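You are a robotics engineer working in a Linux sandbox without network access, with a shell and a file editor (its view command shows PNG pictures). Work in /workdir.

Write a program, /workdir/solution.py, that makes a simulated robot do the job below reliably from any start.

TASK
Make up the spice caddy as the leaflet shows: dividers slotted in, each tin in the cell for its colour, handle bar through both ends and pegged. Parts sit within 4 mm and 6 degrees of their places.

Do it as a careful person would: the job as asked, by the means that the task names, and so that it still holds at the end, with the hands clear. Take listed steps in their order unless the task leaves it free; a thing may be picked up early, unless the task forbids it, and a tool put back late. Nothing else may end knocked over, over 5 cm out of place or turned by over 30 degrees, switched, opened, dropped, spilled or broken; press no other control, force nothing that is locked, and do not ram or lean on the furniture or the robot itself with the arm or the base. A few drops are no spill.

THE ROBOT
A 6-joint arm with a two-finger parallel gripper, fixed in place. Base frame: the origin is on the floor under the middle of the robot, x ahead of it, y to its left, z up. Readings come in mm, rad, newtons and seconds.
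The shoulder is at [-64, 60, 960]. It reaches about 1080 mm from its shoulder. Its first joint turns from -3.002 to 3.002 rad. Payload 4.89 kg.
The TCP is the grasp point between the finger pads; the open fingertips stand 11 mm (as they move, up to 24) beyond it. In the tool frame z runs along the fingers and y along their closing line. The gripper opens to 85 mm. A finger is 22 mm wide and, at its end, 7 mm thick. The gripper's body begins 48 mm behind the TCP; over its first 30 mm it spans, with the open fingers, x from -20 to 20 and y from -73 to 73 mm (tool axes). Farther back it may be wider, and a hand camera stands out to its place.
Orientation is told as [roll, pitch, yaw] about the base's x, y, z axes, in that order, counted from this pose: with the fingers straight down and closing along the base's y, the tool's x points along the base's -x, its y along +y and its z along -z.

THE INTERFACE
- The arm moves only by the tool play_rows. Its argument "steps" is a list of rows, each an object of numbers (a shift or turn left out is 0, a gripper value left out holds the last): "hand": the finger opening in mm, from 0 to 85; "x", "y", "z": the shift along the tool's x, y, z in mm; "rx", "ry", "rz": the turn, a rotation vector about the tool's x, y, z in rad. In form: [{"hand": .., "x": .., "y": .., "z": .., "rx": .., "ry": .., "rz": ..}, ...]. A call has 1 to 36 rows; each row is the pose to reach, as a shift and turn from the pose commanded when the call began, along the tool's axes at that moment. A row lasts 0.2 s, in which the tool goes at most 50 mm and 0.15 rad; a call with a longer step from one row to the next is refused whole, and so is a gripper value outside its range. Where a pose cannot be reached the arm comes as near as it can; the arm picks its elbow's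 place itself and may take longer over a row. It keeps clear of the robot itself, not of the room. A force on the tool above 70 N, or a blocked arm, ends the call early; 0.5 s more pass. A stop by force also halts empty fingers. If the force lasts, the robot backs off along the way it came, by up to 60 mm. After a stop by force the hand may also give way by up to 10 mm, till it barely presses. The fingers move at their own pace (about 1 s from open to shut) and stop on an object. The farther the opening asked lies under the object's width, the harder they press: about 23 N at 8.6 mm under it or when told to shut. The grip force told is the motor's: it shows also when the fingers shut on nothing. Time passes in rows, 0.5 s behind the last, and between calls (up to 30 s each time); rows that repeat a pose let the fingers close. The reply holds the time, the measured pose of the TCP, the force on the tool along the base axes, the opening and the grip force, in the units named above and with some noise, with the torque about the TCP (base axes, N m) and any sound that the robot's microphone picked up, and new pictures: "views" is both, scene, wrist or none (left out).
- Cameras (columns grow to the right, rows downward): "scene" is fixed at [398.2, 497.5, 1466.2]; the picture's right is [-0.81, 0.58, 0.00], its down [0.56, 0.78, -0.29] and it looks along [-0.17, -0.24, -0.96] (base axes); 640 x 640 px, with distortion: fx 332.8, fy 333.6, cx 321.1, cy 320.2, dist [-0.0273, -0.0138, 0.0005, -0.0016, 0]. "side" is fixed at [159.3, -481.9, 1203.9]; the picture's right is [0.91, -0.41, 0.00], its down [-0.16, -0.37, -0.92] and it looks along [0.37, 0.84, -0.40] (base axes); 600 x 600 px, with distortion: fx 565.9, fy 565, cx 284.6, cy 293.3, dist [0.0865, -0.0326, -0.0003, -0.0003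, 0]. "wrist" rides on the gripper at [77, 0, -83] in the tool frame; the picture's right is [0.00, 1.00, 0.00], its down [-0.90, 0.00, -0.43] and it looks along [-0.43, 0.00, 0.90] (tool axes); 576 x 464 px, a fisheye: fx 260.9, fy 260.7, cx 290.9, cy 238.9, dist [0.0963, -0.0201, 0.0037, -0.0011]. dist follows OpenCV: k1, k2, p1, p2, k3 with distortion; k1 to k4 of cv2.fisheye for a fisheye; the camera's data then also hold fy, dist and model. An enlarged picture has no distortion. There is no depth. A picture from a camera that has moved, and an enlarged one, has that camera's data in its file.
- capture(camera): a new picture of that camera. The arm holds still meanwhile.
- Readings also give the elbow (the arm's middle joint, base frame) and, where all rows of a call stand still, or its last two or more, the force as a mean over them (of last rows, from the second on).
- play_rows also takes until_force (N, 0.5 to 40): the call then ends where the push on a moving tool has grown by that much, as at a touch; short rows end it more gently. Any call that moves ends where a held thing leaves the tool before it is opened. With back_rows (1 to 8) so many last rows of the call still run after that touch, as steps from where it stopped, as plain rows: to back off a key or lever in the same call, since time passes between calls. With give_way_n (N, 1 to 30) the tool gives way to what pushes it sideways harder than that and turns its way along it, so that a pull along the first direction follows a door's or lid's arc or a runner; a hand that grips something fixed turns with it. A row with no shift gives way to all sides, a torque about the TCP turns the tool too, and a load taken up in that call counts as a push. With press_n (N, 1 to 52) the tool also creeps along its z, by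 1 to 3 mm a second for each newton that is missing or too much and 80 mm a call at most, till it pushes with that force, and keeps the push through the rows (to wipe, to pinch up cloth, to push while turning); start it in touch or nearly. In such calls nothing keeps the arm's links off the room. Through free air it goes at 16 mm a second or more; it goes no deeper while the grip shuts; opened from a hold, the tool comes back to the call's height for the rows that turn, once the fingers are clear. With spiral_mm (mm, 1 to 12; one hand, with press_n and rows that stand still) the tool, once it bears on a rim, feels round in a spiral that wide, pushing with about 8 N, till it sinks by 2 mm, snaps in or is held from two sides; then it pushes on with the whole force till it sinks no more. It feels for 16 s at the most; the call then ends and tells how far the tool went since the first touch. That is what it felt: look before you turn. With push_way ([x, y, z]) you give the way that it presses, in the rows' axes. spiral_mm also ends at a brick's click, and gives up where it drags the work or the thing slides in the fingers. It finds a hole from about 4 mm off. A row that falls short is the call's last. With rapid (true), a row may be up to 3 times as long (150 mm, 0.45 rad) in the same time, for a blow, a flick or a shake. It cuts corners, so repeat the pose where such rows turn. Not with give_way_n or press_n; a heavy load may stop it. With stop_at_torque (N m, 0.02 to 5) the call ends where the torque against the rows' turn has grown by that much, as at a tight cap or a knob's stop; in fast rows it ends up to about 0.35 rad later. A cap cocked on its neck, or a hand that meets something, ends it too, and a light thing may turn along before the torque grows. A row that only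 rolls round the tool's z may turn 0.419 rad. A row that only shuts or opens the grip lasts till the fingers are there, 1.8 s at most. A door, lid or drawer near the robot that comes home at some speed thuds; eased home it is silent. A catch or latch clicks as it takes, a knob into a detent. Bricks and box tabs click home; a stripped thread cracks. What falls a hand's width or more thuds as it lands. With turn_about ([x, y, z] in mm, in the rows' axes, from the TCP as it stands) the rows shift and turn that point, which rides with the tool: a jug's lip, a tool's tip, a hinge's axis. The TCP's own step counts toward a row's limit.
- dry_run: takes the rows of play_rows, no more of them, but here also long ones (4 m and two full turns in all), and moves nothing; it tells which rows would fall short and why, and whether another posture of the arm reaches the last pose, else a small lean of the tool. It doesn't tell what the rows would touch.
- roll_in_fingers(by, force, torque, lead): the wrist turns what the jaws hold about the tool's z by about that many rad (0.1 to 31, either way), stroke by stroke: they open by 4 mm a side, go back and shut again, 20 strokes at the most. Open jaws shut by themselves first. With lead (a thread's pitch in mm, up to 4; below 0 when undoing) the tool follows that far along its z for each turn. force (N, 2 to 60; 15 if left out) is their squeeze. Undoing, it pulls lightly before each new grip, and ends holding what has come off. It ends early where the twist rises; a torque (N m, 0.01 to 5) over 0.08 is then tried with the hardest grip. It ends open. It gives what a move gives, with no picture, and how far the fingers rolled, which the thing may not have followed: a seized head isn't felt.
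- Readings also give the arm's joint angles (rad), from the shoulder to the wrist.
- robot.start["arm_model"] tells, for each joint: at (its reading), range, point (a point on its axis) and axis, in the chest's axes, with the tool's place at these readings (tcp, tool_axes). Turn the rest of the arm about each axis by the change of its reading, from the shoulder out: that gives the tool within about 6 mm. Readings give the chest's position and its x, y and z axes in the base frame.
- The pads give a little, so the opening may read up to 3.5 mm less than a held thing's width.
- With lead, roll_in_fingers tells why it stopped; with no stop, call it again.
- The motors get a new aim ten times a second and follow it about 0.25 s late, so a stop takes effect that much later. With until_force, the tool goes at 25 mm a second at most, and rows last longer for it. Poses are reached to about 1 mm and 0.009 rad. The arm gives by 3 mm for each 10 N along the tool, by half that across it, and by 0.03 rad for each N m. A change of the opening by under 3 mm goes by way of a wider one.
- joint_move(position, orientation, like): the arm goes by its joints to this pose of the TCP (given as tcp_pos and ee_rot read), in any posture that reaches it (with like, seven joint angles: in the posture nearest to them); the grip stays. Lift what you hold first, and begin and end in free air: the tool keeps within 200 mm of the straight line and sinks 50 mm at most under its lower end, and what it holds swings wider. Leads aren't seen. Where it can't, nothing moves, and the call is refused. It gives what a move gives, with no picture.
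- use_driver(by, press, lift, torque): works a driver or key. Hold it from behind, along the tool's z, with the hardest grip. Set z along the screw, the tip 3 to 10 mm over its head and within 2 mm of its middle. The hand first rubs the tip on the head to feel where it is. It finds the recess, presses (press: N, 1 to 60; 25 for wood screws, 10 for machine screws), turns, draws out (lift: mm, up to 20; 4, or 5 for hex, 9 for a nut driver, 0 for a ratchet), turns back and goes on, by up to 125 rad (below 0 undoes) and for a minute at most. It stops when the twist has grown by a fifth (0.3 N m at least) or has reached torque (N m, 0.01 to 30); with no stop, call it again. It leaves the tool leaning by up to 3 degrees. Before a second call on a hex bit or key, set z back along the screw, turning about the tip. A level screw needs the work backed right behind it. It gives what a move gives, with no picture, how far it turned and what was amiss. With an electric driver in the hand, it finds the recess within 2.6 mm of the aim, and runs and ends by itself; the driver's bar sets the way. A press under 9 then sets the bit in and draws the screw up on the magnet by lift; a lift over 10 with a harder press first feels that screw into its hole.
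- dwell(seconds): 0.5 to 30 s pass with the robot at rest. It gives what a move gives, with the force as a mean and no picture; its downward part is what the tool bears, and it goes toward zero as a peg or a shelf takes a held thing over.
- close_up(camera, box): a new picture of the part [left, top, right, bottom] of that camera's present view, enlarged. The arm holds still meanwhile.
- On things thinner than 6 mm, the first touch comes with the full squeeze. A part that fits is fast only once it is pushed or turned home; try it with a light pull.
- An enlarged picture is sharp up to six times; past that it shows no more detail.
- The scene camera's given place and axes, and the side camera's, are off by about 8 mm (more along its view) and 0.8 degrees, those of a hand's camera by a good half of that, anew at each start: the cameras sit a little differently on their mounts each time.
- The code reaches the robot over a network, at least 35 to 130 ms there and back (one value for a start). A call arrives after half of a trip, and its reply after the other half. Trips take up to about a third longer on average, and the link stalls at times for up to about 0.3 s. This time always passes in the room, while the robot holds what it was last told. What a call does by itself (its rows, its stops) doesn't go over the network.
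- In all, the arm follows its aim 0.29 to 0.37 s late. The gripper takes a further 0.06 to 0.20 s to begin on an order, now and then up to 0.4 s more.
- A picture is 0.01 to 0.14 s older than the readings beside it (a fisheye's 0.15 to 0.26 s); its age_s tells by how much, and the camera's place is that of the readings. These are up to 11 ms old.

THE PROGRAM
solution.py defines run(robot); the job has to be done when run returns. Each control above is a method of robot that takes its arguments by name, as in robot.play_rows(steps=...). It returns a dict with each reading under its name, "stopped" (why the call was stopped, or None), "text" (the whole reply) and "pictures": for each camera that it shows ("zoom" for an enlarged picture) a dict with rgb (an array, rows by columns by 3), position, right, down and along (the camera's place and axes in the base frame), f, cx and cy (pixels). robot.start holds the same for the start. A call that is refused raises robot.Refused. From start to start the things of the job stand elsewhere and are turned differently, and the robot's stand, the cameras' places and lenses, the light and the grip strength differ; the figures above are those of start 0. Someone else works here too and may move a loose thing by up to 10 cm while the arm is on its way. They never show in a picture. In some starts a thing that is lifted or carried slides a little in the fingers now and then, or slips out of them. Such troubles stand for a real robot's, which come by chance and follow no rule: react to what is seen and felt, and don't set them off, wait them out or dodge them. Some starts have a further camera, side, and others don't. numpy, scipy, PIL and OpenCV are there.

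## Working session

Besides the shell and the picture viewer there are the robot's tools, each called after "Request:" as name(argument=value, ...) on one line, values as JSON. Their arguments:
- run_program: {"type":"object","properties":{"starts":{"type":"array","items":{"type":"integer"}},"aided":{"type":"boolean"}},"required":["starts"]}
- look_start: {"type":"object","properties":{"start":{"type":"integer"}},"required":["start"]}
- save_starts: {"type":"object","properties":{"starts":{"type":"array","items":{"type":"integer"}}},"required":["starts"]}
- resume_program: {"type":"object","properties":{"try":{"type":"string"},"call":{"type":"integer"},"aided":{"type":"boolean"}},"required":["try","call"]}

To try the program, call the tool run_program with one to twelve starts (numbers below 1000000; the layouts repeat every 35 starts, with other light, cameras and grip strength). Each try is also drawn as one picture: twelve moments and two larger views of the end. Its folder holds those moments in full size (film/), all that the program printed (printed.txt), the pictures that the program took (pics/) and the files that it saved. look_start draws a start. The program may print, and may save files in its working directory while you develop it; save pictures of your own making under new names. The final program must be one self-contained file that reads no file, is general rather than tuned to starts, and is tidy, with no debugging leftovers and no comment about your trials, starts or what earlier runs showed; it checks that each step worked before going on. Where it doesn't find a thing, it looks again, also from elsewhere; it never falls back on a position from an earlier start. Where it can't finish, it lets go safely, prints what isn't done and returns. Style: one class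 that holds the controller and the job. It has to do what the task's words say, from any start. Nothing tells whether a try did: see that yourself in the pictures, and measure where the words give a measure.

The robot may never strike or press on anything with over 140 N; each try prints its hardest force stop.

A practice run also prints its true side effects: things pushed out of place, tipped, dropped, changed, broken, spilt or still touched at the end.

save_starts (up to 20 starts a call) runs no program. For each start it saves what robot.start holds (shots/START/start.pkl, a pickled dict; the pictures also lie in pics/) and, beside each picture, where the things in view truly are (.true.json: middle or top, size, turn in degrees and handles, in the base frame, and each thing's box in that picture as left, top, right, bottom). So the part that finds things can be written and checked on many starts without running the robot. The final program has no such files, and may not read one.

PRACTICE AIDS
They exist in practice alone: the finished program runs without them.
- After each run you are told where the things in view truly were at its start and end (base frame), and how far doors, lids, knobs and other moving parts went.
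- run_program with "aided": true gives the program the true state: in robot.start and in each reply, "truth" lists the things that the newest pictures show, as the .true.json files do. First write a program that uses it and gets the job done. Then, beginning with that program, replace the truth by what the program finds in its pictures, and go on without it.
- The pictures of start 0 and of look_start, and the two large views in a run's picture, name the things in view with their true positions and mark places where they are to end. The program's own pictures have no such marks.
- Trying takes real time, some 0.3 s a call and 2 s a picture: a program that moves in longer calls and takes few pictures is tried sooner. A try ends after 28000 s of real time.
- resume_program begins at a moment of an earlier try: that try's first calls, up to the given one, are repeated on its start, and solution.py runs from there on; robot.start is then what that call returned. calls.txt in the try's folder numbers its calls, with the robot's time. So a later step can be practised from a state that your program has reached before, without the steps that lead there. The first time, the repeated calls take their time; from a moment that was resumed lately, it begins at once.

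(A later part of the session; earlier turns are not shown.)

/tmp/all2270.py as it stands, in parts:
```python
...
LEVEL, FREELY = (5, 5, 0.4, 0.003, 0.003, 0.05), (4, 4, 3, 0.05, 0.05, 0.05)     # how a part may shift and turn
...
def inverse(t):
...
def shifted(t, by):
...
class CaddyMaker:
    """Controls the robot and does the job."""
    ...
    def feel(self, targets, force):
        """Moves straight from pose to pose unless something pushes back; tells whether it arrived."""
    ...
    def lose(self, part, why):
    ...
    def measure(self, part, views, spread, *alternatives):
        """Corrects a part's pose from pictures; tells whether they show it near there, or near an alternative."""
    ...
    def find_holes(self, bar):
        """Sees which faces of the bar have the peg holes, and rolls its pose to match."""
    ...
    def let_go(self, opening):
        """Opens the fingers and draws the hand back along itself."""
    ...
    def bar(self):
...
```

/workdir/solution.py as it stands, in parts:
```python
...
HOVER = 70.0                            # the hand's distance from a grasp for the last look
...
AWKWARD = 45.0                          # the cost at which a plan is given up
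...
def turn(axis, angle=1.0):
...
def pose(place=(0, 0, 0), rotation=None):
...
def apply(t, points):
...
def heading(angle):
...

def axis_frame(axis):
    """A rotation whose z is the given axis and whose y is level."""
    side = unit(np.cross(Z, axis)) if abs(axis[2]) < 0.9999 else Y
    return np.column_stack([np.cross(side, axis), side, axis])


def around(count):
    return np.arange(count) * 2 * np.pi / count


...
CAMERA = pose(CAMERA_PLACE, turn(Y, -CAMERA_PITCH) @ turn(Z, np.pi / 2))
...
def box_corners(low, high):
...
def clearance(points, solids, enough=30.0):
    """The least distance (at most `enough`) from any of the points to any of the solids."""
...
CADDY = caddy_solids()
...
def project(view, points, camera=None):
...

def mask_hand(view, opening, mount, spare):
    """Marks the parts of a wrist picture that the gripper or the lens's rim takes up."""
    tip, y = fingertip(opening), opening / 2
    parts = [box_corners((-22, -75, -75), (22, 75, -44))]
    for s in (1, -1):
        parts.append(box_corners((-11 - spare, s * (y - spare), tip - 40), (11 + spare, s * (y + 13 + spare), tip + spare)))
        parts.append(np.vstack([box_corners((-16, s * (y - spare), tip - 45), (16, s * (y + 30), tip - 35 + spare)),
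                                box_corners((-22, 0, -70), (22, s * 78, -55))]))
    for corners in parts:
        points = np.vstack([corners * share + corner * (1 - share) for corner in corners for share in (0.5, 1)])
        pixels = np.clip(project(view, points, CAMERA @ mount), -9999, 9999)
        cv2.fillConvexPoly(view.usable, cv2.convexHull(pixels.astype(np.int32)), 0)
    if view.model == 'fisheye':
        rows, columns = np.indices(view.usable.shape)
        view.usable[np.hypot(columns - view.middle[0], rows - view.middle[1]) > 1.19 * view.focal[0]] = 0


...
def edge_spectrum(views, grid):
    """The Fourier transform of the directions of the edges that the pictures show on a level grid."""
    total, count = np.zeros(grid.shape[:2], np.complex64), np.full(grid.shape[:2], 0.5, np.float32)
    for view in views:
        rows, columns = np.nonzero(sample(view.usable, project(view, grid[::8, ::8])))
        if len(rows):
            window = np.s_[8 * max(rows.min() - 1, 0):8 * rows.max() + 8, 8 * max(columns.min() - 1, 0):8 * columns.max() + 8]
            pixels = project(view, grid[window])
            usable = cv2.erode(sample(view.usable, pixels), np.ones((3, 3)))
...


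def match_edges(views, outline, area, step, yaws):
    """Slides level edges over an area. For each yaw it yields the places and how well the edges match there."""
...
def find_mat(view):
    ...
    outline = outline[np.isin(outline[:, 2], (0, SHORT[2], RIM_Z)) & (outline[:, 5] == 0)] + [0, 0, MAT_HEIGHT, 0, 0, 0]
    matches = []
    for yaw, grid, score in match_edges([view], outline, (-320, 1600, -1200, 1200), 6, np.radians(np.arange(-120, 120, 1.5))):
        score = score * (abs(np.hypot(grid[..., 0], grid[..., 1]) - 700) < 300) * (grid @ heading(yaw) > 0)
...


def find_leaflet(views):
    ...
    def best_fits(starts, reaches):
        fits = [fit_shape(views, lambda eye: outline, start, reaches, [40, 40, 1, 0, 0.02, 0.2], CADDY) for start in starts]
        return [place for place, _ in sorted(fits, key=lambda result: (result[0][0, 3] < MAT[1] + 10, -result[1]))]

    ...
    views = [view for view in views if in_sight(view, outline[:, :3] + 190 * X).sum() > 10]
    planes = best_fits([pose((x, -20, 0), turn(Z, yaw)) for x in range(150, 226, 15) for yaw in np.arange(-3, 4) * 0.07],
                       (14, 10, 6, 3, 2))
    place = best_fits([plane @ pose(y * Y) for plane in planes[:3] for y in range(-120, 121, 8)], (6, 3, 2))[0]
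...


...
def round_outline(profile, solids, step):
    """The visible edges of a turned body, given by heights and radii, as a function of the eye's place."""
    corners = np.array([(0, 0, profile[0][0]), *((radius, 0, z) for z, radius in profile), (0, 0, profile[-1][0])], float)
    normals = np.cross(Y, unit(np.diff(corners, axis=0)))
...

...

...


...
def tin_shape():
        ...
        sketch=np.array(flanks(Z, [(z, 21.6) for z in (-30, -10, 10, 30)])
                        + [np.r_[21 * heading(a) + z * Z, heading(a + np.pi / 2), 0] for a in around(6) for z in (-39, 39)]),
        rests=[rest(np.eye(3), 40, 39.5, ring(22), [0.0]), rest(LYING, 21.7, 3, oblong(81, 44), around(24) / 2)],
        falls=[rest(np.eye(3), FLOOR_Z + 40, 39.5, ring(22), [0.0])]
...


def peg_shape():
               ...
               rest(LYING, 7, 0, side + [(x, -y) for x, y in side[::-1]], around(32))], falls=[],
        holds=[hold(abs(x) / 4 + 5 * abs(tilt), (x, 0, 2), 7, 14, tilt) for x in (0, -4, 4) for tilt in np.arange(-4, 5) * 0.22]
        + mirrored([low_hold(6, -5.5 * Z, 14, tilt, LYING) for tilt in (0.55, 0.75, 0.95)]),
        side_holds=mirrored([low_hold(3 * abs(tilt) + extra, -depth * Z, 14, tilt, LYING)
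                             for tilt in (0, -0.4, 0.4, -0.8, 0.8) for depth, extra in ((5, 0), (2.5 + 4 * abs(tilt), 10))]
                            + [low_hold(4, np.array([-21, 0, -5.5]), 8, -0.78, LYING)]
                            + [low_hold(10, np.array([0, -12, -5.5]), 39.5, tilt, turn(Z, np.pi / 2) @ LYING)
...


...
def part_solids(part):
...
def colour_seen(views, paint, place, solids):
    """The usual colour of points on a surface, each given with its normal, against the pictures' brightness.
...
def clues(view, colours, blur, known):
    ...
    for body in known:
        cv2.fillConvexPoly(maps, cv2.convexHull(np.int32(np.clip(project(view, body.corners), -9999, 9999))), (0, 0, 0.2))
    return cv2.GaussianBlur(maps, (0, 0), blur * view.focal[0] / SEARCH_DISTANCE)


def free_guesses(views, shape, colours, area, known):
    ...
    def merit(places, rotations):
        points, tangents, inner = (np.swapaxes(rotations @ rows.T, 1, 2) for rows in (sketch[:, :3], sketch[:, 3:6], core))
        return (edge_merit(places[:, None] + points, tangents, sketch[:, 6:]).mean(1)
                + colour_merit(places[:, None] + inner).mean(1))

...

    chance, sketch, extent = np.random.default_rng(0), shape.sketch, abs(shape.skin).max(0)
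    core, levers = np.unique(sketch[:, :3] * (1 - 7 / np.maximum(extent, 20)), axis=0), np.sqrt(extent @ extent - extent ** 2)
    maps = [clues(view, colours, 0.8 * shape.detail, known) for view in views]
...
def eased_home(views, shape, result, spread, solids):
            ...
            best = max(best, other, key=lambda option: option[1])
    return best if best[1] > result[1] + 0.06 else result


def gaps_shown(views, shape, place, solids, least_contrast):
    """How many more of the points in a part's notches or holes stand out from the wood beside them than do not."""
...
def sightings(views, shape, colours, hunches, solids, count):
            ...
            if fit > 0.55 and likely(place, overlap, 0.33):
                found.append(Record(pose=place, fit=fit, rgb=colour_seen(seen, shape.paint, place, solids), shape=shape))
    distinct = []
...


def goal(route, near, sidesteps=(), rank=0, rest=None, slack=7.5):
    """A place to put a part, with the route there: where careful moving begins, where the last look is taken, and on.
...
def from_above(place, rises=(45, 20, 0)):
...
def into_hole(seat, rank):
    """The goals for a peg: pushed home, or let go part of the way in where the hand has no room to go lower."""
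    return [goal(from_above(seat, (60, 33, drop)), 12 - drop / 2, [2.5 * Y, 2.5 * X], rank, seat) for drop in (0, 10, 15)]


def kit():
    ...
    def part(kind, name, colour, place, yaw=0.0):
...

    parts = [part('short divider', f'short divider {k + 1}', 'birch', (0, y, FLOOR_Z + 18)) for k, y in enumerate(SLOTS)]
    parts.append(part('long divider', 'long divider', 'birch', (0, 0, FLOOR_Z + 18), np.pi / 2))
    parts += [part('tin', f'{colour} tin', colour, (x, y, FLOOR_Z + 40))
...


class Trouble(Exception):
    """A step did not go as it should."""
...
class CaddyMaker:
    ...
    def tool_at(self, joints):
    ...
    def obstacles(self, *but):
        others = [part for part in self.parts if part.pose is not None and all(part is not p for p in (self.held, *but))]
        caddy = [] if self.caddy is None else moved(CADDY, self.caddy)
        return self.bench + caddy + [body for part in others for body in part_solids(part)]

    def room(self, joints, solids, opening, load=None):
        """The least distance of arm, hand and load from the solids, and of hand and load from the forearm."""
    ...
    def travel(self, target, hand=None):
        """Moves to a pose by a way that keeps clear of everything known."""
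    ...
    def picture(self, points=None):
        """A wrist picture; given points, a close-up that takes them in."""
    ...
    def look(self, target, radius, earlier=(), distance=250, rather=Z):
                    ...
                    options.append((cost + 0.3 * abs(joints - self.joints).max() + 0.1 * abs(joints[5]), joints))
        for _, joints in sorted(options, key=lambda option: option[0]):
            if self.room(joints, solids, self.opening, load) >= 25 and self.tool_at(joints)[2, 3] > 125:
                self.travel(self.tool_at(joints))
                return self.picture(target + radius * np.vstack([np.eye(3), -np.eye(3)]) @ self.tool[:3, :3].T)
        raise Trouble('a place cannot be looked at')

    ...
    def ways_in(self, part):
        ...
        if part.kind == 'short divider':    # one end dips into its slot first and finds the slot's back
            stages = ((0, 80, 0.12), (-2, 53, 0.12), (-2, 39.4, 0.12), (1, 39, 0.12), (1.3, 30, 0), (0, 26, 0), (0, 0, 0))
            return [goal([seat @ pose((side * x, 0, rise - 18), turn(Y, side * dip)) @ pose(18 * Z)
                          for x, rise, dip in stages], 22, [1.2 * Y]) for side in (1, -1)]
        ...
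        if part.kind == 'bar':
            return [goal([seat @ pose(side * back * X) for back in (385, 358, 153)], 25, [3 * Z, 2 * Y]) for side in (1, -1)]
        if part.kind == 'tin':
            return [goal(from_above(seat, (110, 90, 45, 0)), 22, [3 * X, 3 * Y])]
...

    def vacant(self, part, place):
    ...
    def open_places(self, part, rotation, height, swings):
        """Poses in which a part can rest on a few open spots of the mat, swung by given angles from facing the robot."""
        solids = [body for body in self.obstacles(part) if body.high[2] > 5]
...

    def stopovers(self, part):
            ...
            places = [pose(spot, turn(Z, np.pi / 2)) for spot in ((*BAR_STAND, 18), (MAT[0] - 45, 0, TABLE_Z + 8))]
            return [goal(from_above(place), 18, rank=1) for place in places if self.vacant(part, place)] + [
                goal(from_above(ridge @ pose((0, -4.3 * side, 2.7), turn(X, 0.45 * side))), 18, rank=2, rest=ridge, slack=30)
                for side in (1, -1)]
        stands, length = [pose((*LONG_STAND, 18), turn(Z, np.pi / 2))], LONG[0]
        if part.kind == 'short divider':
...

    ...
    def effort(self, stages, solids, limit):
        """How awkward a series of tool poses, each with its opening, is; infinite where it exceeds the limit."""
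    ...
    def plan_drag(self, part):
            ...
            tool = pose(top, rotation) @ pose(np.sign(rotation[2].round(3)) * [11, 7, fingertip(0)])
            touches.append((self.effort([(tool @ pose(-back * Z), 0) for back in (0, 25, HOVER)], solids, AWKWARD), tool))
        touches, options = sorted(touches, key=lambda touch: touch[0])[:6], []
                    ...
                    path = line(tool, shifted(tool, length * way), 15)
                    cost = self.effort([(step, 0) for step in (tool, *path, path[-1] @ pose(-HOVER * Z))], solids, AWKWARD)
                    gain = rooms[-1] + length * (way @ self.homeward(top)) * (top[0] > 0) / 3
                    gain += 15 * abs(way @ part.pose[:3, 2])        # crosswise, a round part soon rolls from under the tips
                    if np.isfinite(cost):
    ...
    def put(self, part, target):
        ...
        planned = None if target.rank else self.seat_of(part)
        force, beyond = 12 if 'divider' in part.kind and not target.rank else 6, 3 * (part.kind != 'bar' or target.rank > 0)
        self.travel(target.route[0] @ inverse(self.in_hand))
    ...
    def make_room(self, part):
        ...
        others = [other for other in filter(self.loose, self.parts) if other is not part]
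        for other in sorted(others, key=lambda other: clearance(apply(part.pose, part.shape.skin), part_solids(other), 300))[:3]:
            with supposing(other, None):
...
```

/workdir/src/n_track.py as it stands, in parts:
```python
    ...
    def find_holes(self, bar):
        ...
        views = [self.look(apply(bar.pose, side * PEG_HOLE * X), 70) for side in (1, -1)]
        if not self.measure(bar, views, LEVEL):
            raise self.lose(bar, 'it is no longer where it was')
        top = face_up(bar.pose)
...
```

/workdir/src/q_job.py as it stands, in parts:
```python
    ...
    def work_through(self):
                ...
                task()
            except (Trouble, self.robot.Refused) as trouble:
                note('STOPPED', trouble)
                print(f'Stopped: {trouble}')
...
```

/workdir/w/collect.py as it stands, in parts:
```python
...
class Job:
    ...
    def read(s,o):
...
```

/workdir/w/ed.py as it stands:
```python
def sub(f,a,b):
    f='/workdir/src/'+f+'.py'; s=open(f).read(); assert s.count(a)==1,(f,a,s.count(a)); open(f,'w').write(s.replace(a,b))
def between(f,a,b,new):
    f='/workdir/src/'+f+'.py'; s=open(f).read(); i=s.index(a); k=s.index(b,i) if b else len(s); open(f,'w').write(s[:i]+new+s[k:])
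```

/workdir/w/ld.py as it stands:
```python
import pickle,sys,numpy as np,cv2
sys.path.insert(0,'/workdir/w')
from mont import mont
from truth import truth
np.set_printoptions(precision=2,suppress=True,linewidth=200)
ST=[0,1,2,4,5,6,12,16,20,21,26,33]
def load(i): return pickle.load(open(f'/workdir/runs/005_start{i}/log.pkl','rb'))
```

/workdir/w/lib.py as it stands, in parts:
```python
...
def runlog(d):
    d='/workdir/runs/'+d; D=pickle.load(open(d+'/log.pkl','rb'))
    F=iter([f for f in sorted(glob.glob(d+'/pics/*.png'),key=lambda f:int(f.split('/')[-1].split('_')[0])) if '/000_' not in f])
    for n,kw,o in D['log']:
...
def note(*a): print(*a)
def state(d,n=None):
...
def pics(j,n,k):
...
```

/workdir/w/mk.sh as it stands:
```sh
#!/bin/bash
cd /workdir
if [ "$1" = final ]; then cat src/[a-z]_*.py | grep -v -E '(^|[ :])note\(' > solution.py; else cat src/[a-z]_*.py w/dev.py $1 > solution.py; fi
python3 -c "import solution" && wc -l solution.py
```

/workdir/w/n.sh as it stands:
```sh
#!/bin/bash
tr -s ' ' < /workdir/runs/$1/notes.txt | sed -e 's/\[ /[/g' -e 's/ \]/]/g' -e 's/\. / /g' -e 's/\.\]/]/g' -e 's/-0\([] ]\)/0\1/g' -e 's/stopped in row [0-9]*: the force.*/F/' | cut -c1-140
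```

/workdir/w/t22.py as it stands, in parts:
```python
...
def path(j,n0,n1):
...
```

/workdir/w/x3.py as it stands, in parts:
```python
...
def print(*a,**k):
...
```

```bash
cd /workdir/w; python3 - <<'E'
from ed import *
between('a_geom','def axis_frame','def around','')
sub('b_view',"""        parts.append(box_corners((-11 - spare, s * (y - spare), tip - 40), (11 + spare, s * (y + 13 + spare), tip + spare)))""",
"""        parts.append(box_corners((-11 - spare, s * (y - spare), tip - 40),
                                 (11 + spare, s * (y + 13 + spare), tip + spare)))""")
sub('c_edge',"""            window = np.s_[8 * max(rows.min() - 1, 0):8 * rows.max() + 8, 8 * max(columns.min() - 1, 0):8 * columns.max() + 8]""",
"""            window = tuple(slice(8 * max(cells.min() - 1, 0), 8 * cells.max() + 8) for cells in (rows, columns))""")
sub('c_edge',"""    matches = []
    for yaw, grid, score in match_edges([view], outline, (-320, 1600, -1200, 1200), 6, np.radians(np.arange(-120, 120, 1.5))):""",
"""    yaws, matches = np.radians(np.arange(-120, 120, 1.5)), []
    for yaw, grid, score in match_edges([view], outline, (-320, 1600, -1200, 1200), 6, yaws):""")
sub('c_edge',"0.02, 0.2], CADDY) for start in starts]","0.02, 0.2], CADDY)\n                for start in starts]")
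sub('c_edge',""" for x in range(150, 226, 15) for yaw in np.arange(-3, 4) * 0.07],
                       (14, 10, 6, 3, 2))""","""
                        for x in range(150, 226, 15) for yaw in np.arange(-3, 4) * 0.07], (14, 10, 6, 3, 2))""")
sub('d_parts',"(0, 0, profile[-1][0])], float)","(0, 0, profile[-1][0])])")
sub('d_parts',"heading(a + np.pi / 2), 0] for a in around(6)","heading(a + np.pi / 2), 0]\n                           for a in around(6)")
sub('d_parts',"7, 14, tilt) for x in (0, -4, 4)","7, 14, tilt)\n               for x in (0, -4, 4)")
sub('d_parts',"for tilt in (0, -0.4, 0.4, -0.8, 0.8) for depth","for tilt in (0, -0.4, 0.4, -0.8, 0.8)\n                             for depth")
sub('d_parts',"""        cv2.fillConvexPoly(maps, cv2.convexHull(np.int32(np.clip(project(view, body.corners), -9999, 9999))), (0, 0, 0.2))""",
"""        paint_over(maps, project(view, body.corners), (0, 0, 0.2))""")
sub('b_view',"""        pixels = np.clip(project(view, points, CAMERA @ mount), -9999, 9999)
        cv2.fillConvexPoly(view.usable, cv2.convexHull(pixels.astype(np.int32)), 0)
""","""        paint_over(view.usable, project(view, points, CAMERA @ mount), 0)
""")
sub('b_view',"def mask_hand(","""def paint_over(image, pixels, value):
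    cv2.fillConvexPoly(image, cv2.convexHull(np.int32(np.clip(pixels, -9999, 9999))), value)


def mask_hand(""")
sub('d_parts',"rows.T, 1, 2) for rows in","rows.T, 1, 2)\n                                   for rows in")
sub('d_parts',"""    core, levers = np.unique(sketch[:, :3] * (1 - 7 / np.maximum(extent, 20)), axis=0), np.sqrt(extent @ extent - extent ** 2)""",
"""    core = np.unique(sketch[:, :3] * (1 - 7 / np.maximum(extent, 20)), axis=0)
    levers = np.sqrt(extent @ extent - extent ** 2)""")
sub('d_parts',"""                found.append(Record(pose=place, fit=fit, rgb=colour_seen(seen, shape.paint, place, solids), shape=shape))""",
"""                found.append(Record(pose=place, fit=fit, shape=shape,
                                    rgb=colour_seen(seen, shape.paint, place, solids)))""")
sub('d_parts',"rank, seat) for drop in","rank, seat)\n            for drop in")
sub('d_parts',"FLOOR_Z + 18)) for k, y in","FLOOR_Z + 18))\n             for k, y in")
sub('m_arm',"[part for part in self.parts if part.pose is not None and all(part is not p for p in (self.held, *but))]","[part for part in self.parts\n                  if part.pose is not None and all(part is not other for other in (self.held, *but))]")
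sub('p_plan',"(1, 39, 0.12), (1.3, 30, 0)","(1, 39, 0.12),\n                      (1.3, 30, 0)")
sub('p_plan',"[3 * Z, 2 * Y]) for side","[3 * Z, 2 * Y])\n                    for side")
sub('p_plan',"Poses in which a part can rest on a few open spots of the mat, swung by given angles from facing the robot.","Poses for a part to rest in on a few open spots of the mat, swung by given angles from facing the robot.")
between('p_plan',"            return [goal(from_above(place), 18, rank=1) for place in places if","        stands, length","""            edgewise = [ridge @ pose((0, -4.3 * side, 2.7), turn(X, 0.45 * side)) for side in (1, -1)]
            return ([goal(from_above(place), 18, rank=1) for place in places if self.vacant(part, place)]
                    + [goal(from_above(place), 18, rank=2, rest=ridge, slack=30) for place in edgewise])
""")
sub('p_plan',"""            touches.append((self.effort([(tool @ pose(-back * Z), 0) for back in (0, 25, HOVER)], solids, AWKWARD), tool))""",
"""            stages = [(tool @ pose(-back * Z), 0) for back in (0, 25, HOVER)]
            touches.append((self.effort(stages, solids, AWKWARD), tool))""")
sub('p_plan',"""                    cost = self.effort([(step, 0) for step in (tool, *path, path[-1] @ pose(-HOVER * Z))], solids, AWKWARD)""",
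"""                    stages = [(step, 0) for step in (tool, *path, path[-1] @ pose(-HOVER * Z))]
                    cost = self.effort(stages, solids, AWKWARD)""")
sub('p_plan',"        # crosswise, a round part soon rolls from under the tips","    # crosswise, a round part rolls from under the tips")
sub('p_plan',"        return best\n\n\n    def plan_drag","        return best\n\n    def plan_drag")
sub('q_job',"""        force, beyond = 12 if 'divider' in part.kind and not target.rank else 6, 3 * (part.kind != 'bar' or target.rank > 0)""",
"""        force = 12 if 'divider' in part.kind and not target.rank else 6
        beyond = 0 if part.kind == 'bar' and not target.rank else 3""")
sub('q_job',"""        for other in sorted(others, key=lambda other: clearance(apply(part.pose, part.shape.skin), part_solids(other), 300))[:3]:""",
"""        others.sort(key=lambda other: clearance(apply(part.pose, part.shape.skin), part_solids(other), 300))
        for other in others[:3]:""")
between('m_arm',"        for _, joints in sorted(options, key=lambda option: option[0]):\n            if self.room(","        raise Trouble('a place cannot","""        usable = (self.tool_at(joints) for _, joints in sorted(options, key=lambda option: option[0])
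                  if self.room(joints, solids, self.opening, load) >= 25 and self.tool_at(joints)[2, 3] > 125)
        for tool in itertools.islice(usable, 3):
            with suppress(Blocked):
                self.travel(tool)
                return self.picture(target + radius * np.vstack([np.eye(3), -np.eye(3)]) @ self.tool[:3, :3].T)
""")
import glob,re
for f in glob.glob('/workdir/src/*.py'):
    s=open(f).read(); name=f.split('/')[-1]
    s=s.strip('\n')+('\n' if name[0]=='q' else '\n\n' if name[0]>='m' else '\n\n\n'); open(f,'w').write(s)
E
cd ..; w/mk.sh final; awk 'length>120' solution.py; python3 - <<'E'
import re
s=open('/workdir/solution.py').read(); print([s[:m.start()].count('\n') for m in re.finditer(r'\n\n\n\n|\n\n\n    | \n',s)])
E
cat w/x3.py w/resume.py; w/n.sh 039_start161 | grep -E "holes|plan handle"
```

```text
1898 solution.py
[]
import builtins as _bi
_INJ=[None]; _RNG=[None]; _P={'tin':.35,'short divider':.6,'long divider':.6,'bar':.6,'peg':.6}; _CNT={}
_gr=CaddyMaker.grasp
def _grasp(self,part,pick):
    if _RNG[0] is None: _RNG[0]=np.random.default_rng(int(abs(self.mount[0,3])*1e6))
    _INJ[0]=None; ok=_gr(self,part,pick)
    if ok and _RNG[0].random()<_P[part.kind] and _CNT.get(part.name,0)<1 and not (part.kind=='bar' and self.threaded(part)):
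        _INJ[0]=[int(_RNG[0].integers(3,10)),self.bite]; _CNT[part.name]=1
    return ok
CaddyMaker.grasp=_grasp
def _play_rows(s,**kw):
    hit=False
    if _INJ[0] and 'until_force' not in kw:
        k,b=_INJ[0]; rows=kw['steps']
        if k<len(rows):
            kw=dict(steps=rows[:k]+[dict(r,hand=min(85,b+8)) for r in (rows+rows[-1:])[k:k+2]]); _INJ[0]=None; hit=True; note('INJECT',k)
        else: _INJ[0][0]-=len(rows)
    o=s.r.play_rows(**kw)
    if hit: o=dict(o,stopped='left the tool')
    _LOG.append(('play_rows',kw,_strip(o))); return o
Logged.play_rows=_play_rows
_fi=CaddyMaker.fit_in
def _fit_in(self,part):
    _fi(self,part)
    if not part.done: note('FAILED',part.name); _bi.print('FAILED',part.name); part.done=part.kind!='bar' and not self.held; part.pose=pose((0,3000,0)) if part.pose is None else part.pose
CaddyMaker.fit_in=_fit_in
def print(*a,**k):
    if 'file' in k or 'slipped' not in str(a[0]): _bi.print(*a,**k)
import sys,pickle,zlib,base64,os
D=pickle.load(open(f'/workdir/runs/{sys.argv[1]}/log.pkl','rb')); n=max(k for k in D['states'] if k<=int(sys.argv[2]))
open('/tmp/res.py','w').write('_RESUME=%r\n'%base64.b64encode(zlib.compress(pickle.dumps(D['states'][n])))+(open(sys.argv[3]).read() if len(sys.argv)>3 else ''))
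os.system('/workdir/w/mk.sh /tmp/res.py'); print('resume at call',n)
[342] holes True
[342] plan handle bar 1.4 hold [24 0 18.8 0 0 0] 32 to 0 [0 -153.1 140.6]
```

```bash
cd /workdir/w; cat > x6.py <<'E'
_put=CaddyMaker.put; _ONCE=[]
def _put2(self,part,target):
    if part.kind=='bar' and not _ONCE:
        _ONCE.append(1); now=self.tool@self.in_hand
        p=pose((-172,0,32),turn(Y,-1.0)@now[:3,:3]); self.travel(shifted(p,40*Z)@inverse(self.in_hand)); self.feel([p@inverse(self.in_hand)],5)
        self.let_go(50); raise self.lose(part,'injected roll')
    return _put(self,part,target)
CaddyMaker.put=_put2
E
python3 resume.py 039_start161 342 x6.py
```

```text
1970 solution.py
resume at call 338
```

Request:
resume_program(try="039_start161", call=338, aided=true)

```text
start 161: the program ran to its end; ended at 955 s after 139 calls; force stops 0; side effects: none; picture: runs/040_start161/film.png
truly, at the start (base frame, mm): short divider middle [480.0, 602.0, 768.0], turned 0.0 degrees; short divider middle [480.0, 648.0, 768.0], turned 0.0 degrees; short divider middle [480.0, 158.0, 768.0], turned 0.0 degrees; short divider middle [480.0, 112.0, 768.0], turned 0.0 degrees; long divider middle [490.0, 380.0, 768.0], turned -90.0 degrees; black spice tin middle [654.0, 782.0, 780.0], turned -117.0 degrees; green spice tin middle [612.0, -52.0, 761.0], turned -8.0 degrees; pink spice tin middle [785.0, 684.0, 780.0], turned -82.0 degrees; white spice tin middle [507.0, -9.0, 780.0], turned -93.0 degrees; blue spice tin middle [764.0, 24.0, 780.0], turned -81.0 degrees; red spice tin middle [689.0, -16.0, 780.0], turned -115.0 degrees; yellow spice tin middle [358.0, 666.0, 780.0], turned 174.0 degrees; purple spice tin middle [616.0, 92.0,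 790.0], turned 174.0 degrees; orange spice tin middle [712.0, 682.0, 790.0], turned 137.0 degrees; teal spice tin middle [506.0, 771.0, 780.0], turned -27.0 degrees; handle bar middle [438.0, 380.0, 768.0], turned -90.0 degrees
truly, at the end (base frame, mm): short divider middle [610.0, 293.0, 786.0], turned -180.0 degrees; short divider middle [610.0, 467.0, 786.0], turned 0.0 degrees; short divider middle [610.0, 351.0, 786.0], turned 0.0 degrees; short divider middle [611.0, 409.0, 786.0], turned 0.0 degrees; long divider middle [610.0, 380.0, 786.0], turned -90.0 degrees; black spice tin middle [640.0, 498.0, 808.0], turned -81.0 degrees; green spice tin middle [640.0, 438.0, 808.0], turned 59.0 degrees; pink spice tin middle [639.0, 379.0, 808.0], turned -60.0 degrees; white spice tin middle [639.0, 323.0, 808.0], turned -27.0 degrees; blue spice tin middle [639.0, 265.0, 808.0], turned 2.0 degrees; red spice tin middle [581.0, 498.0, 808.0], turned -42.0 degrees; yellow spice tin middle [581.0, 439.0, 808.0], turned 73.0 degrees; purple spice tin middle [581.0, 378.0, 808.0], turned -138.0 degrees; orange spice tin middle [580.0, 322.0, 808.0], turned 149.0 degrees; teal spice tin middle [581.0, 264.0, 808.0], turned -140.0 degrees; handle bar middle [610.0, 382.0, 889.0], turned 90.0 degrees
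handle bar: injected roll
The caddy is made up.
calls 139 real 258 cpu 44
```

```bash
cd /workdir; r=$(ls runs | tail -1); w/n.sh $r | grep -E "plan handle|holes|TROUBLE|found|guide|measure handle" | head -32 | cut -c1-100
```

```text
[40] measure handle bar [0.3 0.1 -0.2] [0.1 -3 -0.2] 0.97 2
[40] holes True
[40] plan handle bar 1.4 hold [24 0 18.8 0 0 0] 32 to 0 [0.1 -153 140.7]
[42] measure handle bar [-0.3 0.3 -0.1] [0.1 0 -0.6] 0.95 1
[49] TROUBLE handle bar injected roll
[55] found handle bar [-159.5 0.1 19.1] [0 0 1] 0.87 0.02 1
[59] measure handle bar [-0.6 -0.3 -0.3] [-0.2 0 0.4] 0.95 2
[59] holes True
[59] plan handle bar 1.4 hold [24 0 18.8 0 0 0] 32 to 0 [0.4 -153.2 141]
[61] measure handle bar [0.3 0.4 -0.2] [0.1 0 -0.1] 0.96 1
[69] guide [-0.9 -2.6 -0.9 -3.5 4.1 -0.7] [0.5 -0.3 -0.1] True
[72] guide [-0.5 0.1 -0.4 1.4 -6.4 -2.5] [0.1 -2.6 -5.9] True
[75] measure handle bar [0.7 1.5 -0.4] [7.5 0.2 -1.2] 0.95 1
[77] measure handle bar [-1.1 -2.2 -0.1] [-0.6 0 -0.3] 0.9 1
[80] guide [-0.8 0 0 -4.2 -4.2 -1.5] [0 -2 2.8] True
[83] measure handle bar [-0.7 0.2 -0.1] [-3.5 0.1 0.5] 0.91 1
[95] measure handle bar [0.4 2.1 -0.6] [-2 4.7 -0.8] 0.94 6
[103] measure handle bar [0.3 -0.5 0] [0 0 0.6] 0.78 1
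[104] guide [-0.7 -0.8 -1.2 -1.2 5.6 3] [0.5 0.2 0.2] True
[106] measure handle bar [0.2 -0.9 0] [0 0 0] 0.78 1
[107] guide [0.6 -1 1.7 -3.9 4.7 3] [1.2 0.3 1] False
[108] guide [0.4 -0.9 1.7 -3.9 4.7 3] [0.4 0.1 0.9] False
[119] measure handle bar [0.7 2.5 0] [0 0 -0.6] 0.71 1
[120] guide [-1.5 -0.5 -0.1 5.2 -0.1 1.2] [1.2 -0.2 -0.7] True
[122] measure handle bar [0.3 0.5 0] [0 0 -0.3] 0.82 1
[123] guide [-0.3 -1 0 4.4 -0.2 4.9] [0.1 1.1 0.3] False
[138] measure handle bar [-0.9 -1.8 -0.8] [3.3 -0.8 -0.2] 0.91 6
```

```bash
cd /workdir; w/n.sh 040_start161 | grep -E "seated\? (handle|.* peg)"; cd w; sed -i 's/pose((-172,0,32),turn(Y,-1.0)/pose((-172,0,50),turn(Y,-1.15)/; s/self.let_go(50)/self.grip(19.5); self.play([self.commanded@pose(-45*Z)]*3); self.let_go(20)/' x6.py; python3 resume.py 039_start161 342 x6.py
```

```text
[83] seated? handle bar [-0.6 0.8 -0.1] [0 0.2]
[95] seated? handle bar [1.5 0.4 -0.7] [0.1 0]
[111] seated? right peg [0.6 1.6 0.2] [0 0]
[126] seated? left peg [-0.7 0.2 0.1] [0.1 0]
[138] seated? handle bar [1.4 -0.3 -1.6] [-0.1 0]
[138] seated? right peg [0.7 0.6 -1.8] [2 -0.1]
[138] seated? left peg [-0.4 0.5 -1.1] [-0.6 -0.4]
1970 solution.py
resume at call 338
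```

Request:
resume_program(try="039_start161", call=338, aided=true)

```text
start 161: the program ran to its end; ended at 963 s after 144 calls; force stops 0; side effects: none; picture: runs/041_start161/film.png
truly, at the start (base frame, mm): short divider middle [480.0, 602.0, 768.0], turned 0.0 degrees; short divider middle [480.0, 648.0, 768.0], turned 0.0 degrees; short divider middle [480.0, 158.0, 768.0], turned 0.0 degrees; short divider middle [480.0, 112.0, 768.0], turned 0.0 degrees; long divider middle [490.0, 380.0, 768.0], turned -90.0 degrees; black spice tin middle [654.0, 782.0, 780.0], turned -117.0 degrees; green spice tin middle [612.0, -52.0, 761.0], turned -8.0 degrees; pink spice tin middle [785.0, 684.0, 780.0], turned -82.0 degrees; white spice tin middle [507.0, -9.0, 780.0], turned -93.0 degrees; blue spice tin middle [764.0, 24.0, 780.0], turned -81.0 degrees; red spice tin middle [689.0, -16.0, 780.0], turned -115.0 degrees; yellow spice tin middle [358.0, 666.0, 780.0], turned 174.0 degrees; purple spice tin middle [616.0, 92.0, 790.0], turned 174.0 degrees; orange spice tin middle [712.0, 682.0, 790.0], turned 137.0 degrees; teal spice tin middle [506.0, 771.0, 780.0], turned -27.0 degrees; handle bar middle [438.0, 380.0, 768.0], turned -90.0 degrees
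truly, at the end (base frame, mm): short divider middle [610.0, 293.0, 786.0], turned -180.0 degrees; short divider middle [610.0, 467.0, 786.0], turned 0.0 degrees; short divider middle [610.0, 351.0, 786.0], turned 0.0 degrees; short divider middle [611.0, 409.0, 786.0], turned 0.0 degrees; long divider middle [610.0, 380.0, 786.0], turned -90.0 degrees; black spice tin middle [640.0, 498.0, 808.0], turned -81.0 degrees; green spice tin middle [640.0, 438.0, 808.0], turned 59.0 degrees; pink spice tin middle [639.0, 379.0, 808.0], turned -60.0 degrees; white spice tin middle [639.0, 323.0, 808.0], turned -27.0 degrees; blue spice tin middle [639.0, 265.0, 808.0], turned 2.0 degrees; red spice tin middle [581.0, 498.0, 808.0], turned -42.0 degrees; yellow spice tin middle [581.0, 439.0, 808.0], turned 73.0 degrees; purple spice tin middle [581.0, 378.0, 808.0], turned -138.0 degrees; orange spice tin middle [580.0, 322.0, 808.0], turned 149.0 degrees; teal spice tin middle [581.0, 264.0, 808.0], turned -140.0 degrees; handle bar middle [610.0, 380.0, 889.0], turned -90.0 degrees
handle bar: injected roll
The caddy is made up.
calls 144 real 365 cpu 44
```

```bash
cd /workdir; r=$(ls runs | tail -1); w/n.sh $r | grep -E "plan handle|holes|TROUBLE|found|seated. handle" | head -32 | cut -c1-100
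```

```text
[40] holes True
[40] plan handle bar 1.4 hold [24 0 18.8 0 0 0] 32 to 0 [0.2 -153.1 140.7]
[51] TROUBLE handle bar injected roll
[57] found handle bar [-190.1 8.9 13.1] [-0.2 0 1] 0.88 0.04 1
[61] holes True
[61] plan handle bar 2.3 hold [-24 0 18.8 0 0 0] 32 to 0 [0.5 -153.2 140.3]
[85] seated? handle bar [0 0.7 -0.2] [-0.1 -0.1]
[97] seated? handle bar [1.5 0.8 -1] [0.1 0]
[143] seated? handle bar [0.1 0 -1.2] [0.1 0]
```

```bash
cd /workdir/w; cat > x6.py <<'E'
_fh=CaddyMaker.find_holes; _ONCE=[]
def _fh2(self,bar):
    _fh(self,bar)
    if not _ONCE: _ONCE.append(1); bar.pose=bar.pose@pose(rotation=turn(X,np.pi/2))
CaddyMaker.find_holes=_fh2
E
python3 resume.py 039_start161 342 x6.py
```

```text
1967 solution.py
resume at call 338
```

Request:
resume_program(try="039_start161", call=338, aided=true)

```text
start 161: the program ran to its end; ended at 1049 s after 191 calls; force stops 0; side effects: none; picture: runs/042_start161/film.png
truly, at the start (base frame, mm): short divider middle [480.0, 602.0, 768.0], turned 0.0 degrees; short divider middle [480.0, 648.0, 768.0], turned 0.0 degrees; short divider middle [480.0, 158.0, 768.0], turned 0.0 degrees; short divider middle [480.0, 112.0, 768.0], turned 0.0 degrees; long divider middle [490.0, 380.0, 768.0], turned -90.0 degrees; black spice tin middle [654.0, 782.0, 780.0], turned -117.0 degrees; green spice tin middle [612.0, -52.0, 761.0], turned -8.0 degrees; pink spice tin middle [785.0, 684.0, 780.0], turned -82.0 degrees; white spice tin middle [507.0, -9.0, 780.0], turned -93.0 degrees; blue spice tin middle [764.0, 24.0, 780.0], turned -81.0 degrees; red spice tin middle [689.0, -16.0, 780.0], turned -115.0 degrees; yellow spice tin middle [358.0, 666.0, 780.0], turned 174.0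 degrees; purple spice tin middle [616.0, 92.0, 790.0], turned 174.0 degrees; orange spice tin middle [712.0, 682.0, 790.0], turned 137.0 degrees; teal spice tin middle [506.0, 771.0, 780.0], turned -27.0 degrees; handle bar middle [438.0, 380.0, 768.0], turned -90.0 degrees
truly, at the end (base frame, mm): short divider middle [610.0, 293.0, 786.0], turned 180.0 degrees; short divider middle [610.0, 467.0, 786.0], turned 0.0 degrees; short divider middle [610.0, 351.0, 786.0], turned 0.0 degrees; short divider middle [610.0, 409.0, 786.0], turned 0.0 degrees; long divider middle [610.0, 380.0, 786.0], turned -90.0 degrees; black spice tin middle [640.0, 498.0, 808.0], turned -81.0 degrees; green spice tin middle [640.0, 438.0, 808.0], turned 59.0 degrees; pink spice tin middle [638.0, 379.0, 808.0], turned -60.0 degrees; white spice tin middle [638.0, 323.0, 808.0], turned -27.0 degrees; blue spice tin middle [639.0, 265.0, 808.0], turned 2.0 degrees; red spice tin middle [580.0, 498.0, 808.0], turned -42.0 degrees; yellow spice tin middle [581.0, 439.0, 808.0], turned 73.0 degrees; purple spice tin middle [580.0, 378.0, 808.0], turned -138.0 degrees; orange spice tin middle [580.0, 322.0, 808.0], turned 149.0 degrees; teal spice tin middle [580.0, 264.0, 808.0], turned -141.0 degrees; handle bar middle [609.0, 382.0, 889.0], turned 90.0 degrees
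The caddy is made up.
calls 191 real 416 cpu 35
```

```bash
cd /workdir; r=$(ls runs | tail -1); w/n.sh $r | grep -E "plan handle|holes|TROUBLE|found|measure handle.* [23]$" | head -32 | cut -c1-100
```

```text
[40] measure handle bar [0.3 0.2 -0.1] [0 -2.8 -0.6] 0.97 2
[40] holes True
[40] plan handle bar 6.9 hold [24 18.8 0 -1570.8 0 0] 32 to 2 [0 -0.1 170.4]
[46] measure handle bar [-0.1 1.2 -0.2] [0 -3.9 -0.6] 0.85 2
[46] holes False
[46] plan handle bar 6.9 hold [24 18.8 0 -1570.8 0 0] 32 to 2 [0 -0.1 170.4]
[63] measure handle bar [-2 -7.7 -0.2] [2.3 1.3 -5.9] 0.84 3
[67] measure handle bar [-0.2 1.2 0] [0.1 0 1.1] 0.65 2
[67] holes False
[67] plan handle bar 7.0 hold [24 -18.8 0 1570.8 0 0] 32 to 2 [0 -0.1 170.4]
[84] measure handle bar [-3.6 0.6 0.5] [1.9 7.4 -2.6] 0.96 3
[88] measure handle bar [0 0.3 -0.2] [-1.4 -1 0.8] 0.95 2
[88] holes True
[88] plan handle bar 1.4 hold [24 0 18.8 0 0 0] 32 to 0 [-0.3 -153.3 141]
```

```bash
cd /workdir/w; python3 - <<'E'
from ed import *
sub('n_track',"""        if not self.measure(bar, views, LEVEL):
""","""        others = [bar.pose @ pose(x * X, turn(X, roll)) for x in (-5, 0, 5) for roll in (0, np.pi / 2)]
        if not self.measure(bar, views, LEVEL, *others):
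""")
sub('q_job',"            except (Trouble, self.robot.Refused) as trouble:","            except Exception as trouble:")
sub('q_job',"note('STOPPED', trouble)","note('STOPPED', _tb.format_exc()[-500:])")
E
cat > t61.py <<'E'
from lib import *
for n0,n in ((36,40),(42,46),(63,67),(84,88)):
    j=state('042_start161',n0); V=pics(j,n,2); it=iter(V); j.look=lambda *a:next(it); j.find_holes(j.bar)
E
python3 t61.py; cd ..; w/mk.sh
```

```text
measure handle bar [ 3.1 -9.1 -0. ] [  15.2 1570.2  -14.3] 0.42 2
lose handle bar it is no longer where it was
1962 solution.pyTraceback (most recent call last):
  File "/workdir/w/t61.py", line 3, in <module>
    j=state('042_start161',n0); V=pics(j,n,2); it=iter(V); j.look=lambda *a:next(it); j.find_holes(j.bar)
                                                                                      ~~~~~~~~~~~~^^^^^^^
  File "/tmp/all2687.py", line 1404, in find_holes
    raise self.lose(bar, 'it is no longer where it was')
lib.Trouble: it is no longer where it was
```

```bash
cd /workdir; ls runs/042_start161/pics | head -8 | tr '\n' ' '; ls runs/042_start161/pics/*.png | wc -l; cd w; sed -i "s|    F=iter(\[f for f in sorted(glob.glob(d+'/pics/\*.png'),key=lambda f:int(f.split('/')\[-1\].split('_')\[0\])) if '/000_' not in f\])|    F=sorted(glob.glob(d+'/pics/*.png'),key=lambda f:int(f.split('/')[-1].split('_')[0])); F=iter(F[len(F)-sum(len(o['pictures']) for _,_,o in D['log']):])|" lib.py; python3 t61.py
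```

```text
383_zoom.json 383_zoom.png 385_zoom.json 385_zoom.png 387_zoom.json 387_zoom.png 389_zoom.json 389_zoom.png 80
measure handle bar [ 0.3  0.2 -0.1] [-0.  -2.8 -0.6] 0.97 2
holes True
measure handle bar [-0.2 -4.8 -0.3] [   1.1 1567.4    1.7] 0.95 2
holes True
measure handle bar [-0.2  2.6 -0.2] [   7.3 1570.8    3.9] 0.93 2
holes False
measure handle bar [ 0.   0.3 -0.2] [-1.4 -1.   0.8] 0.95 2
holes True
```

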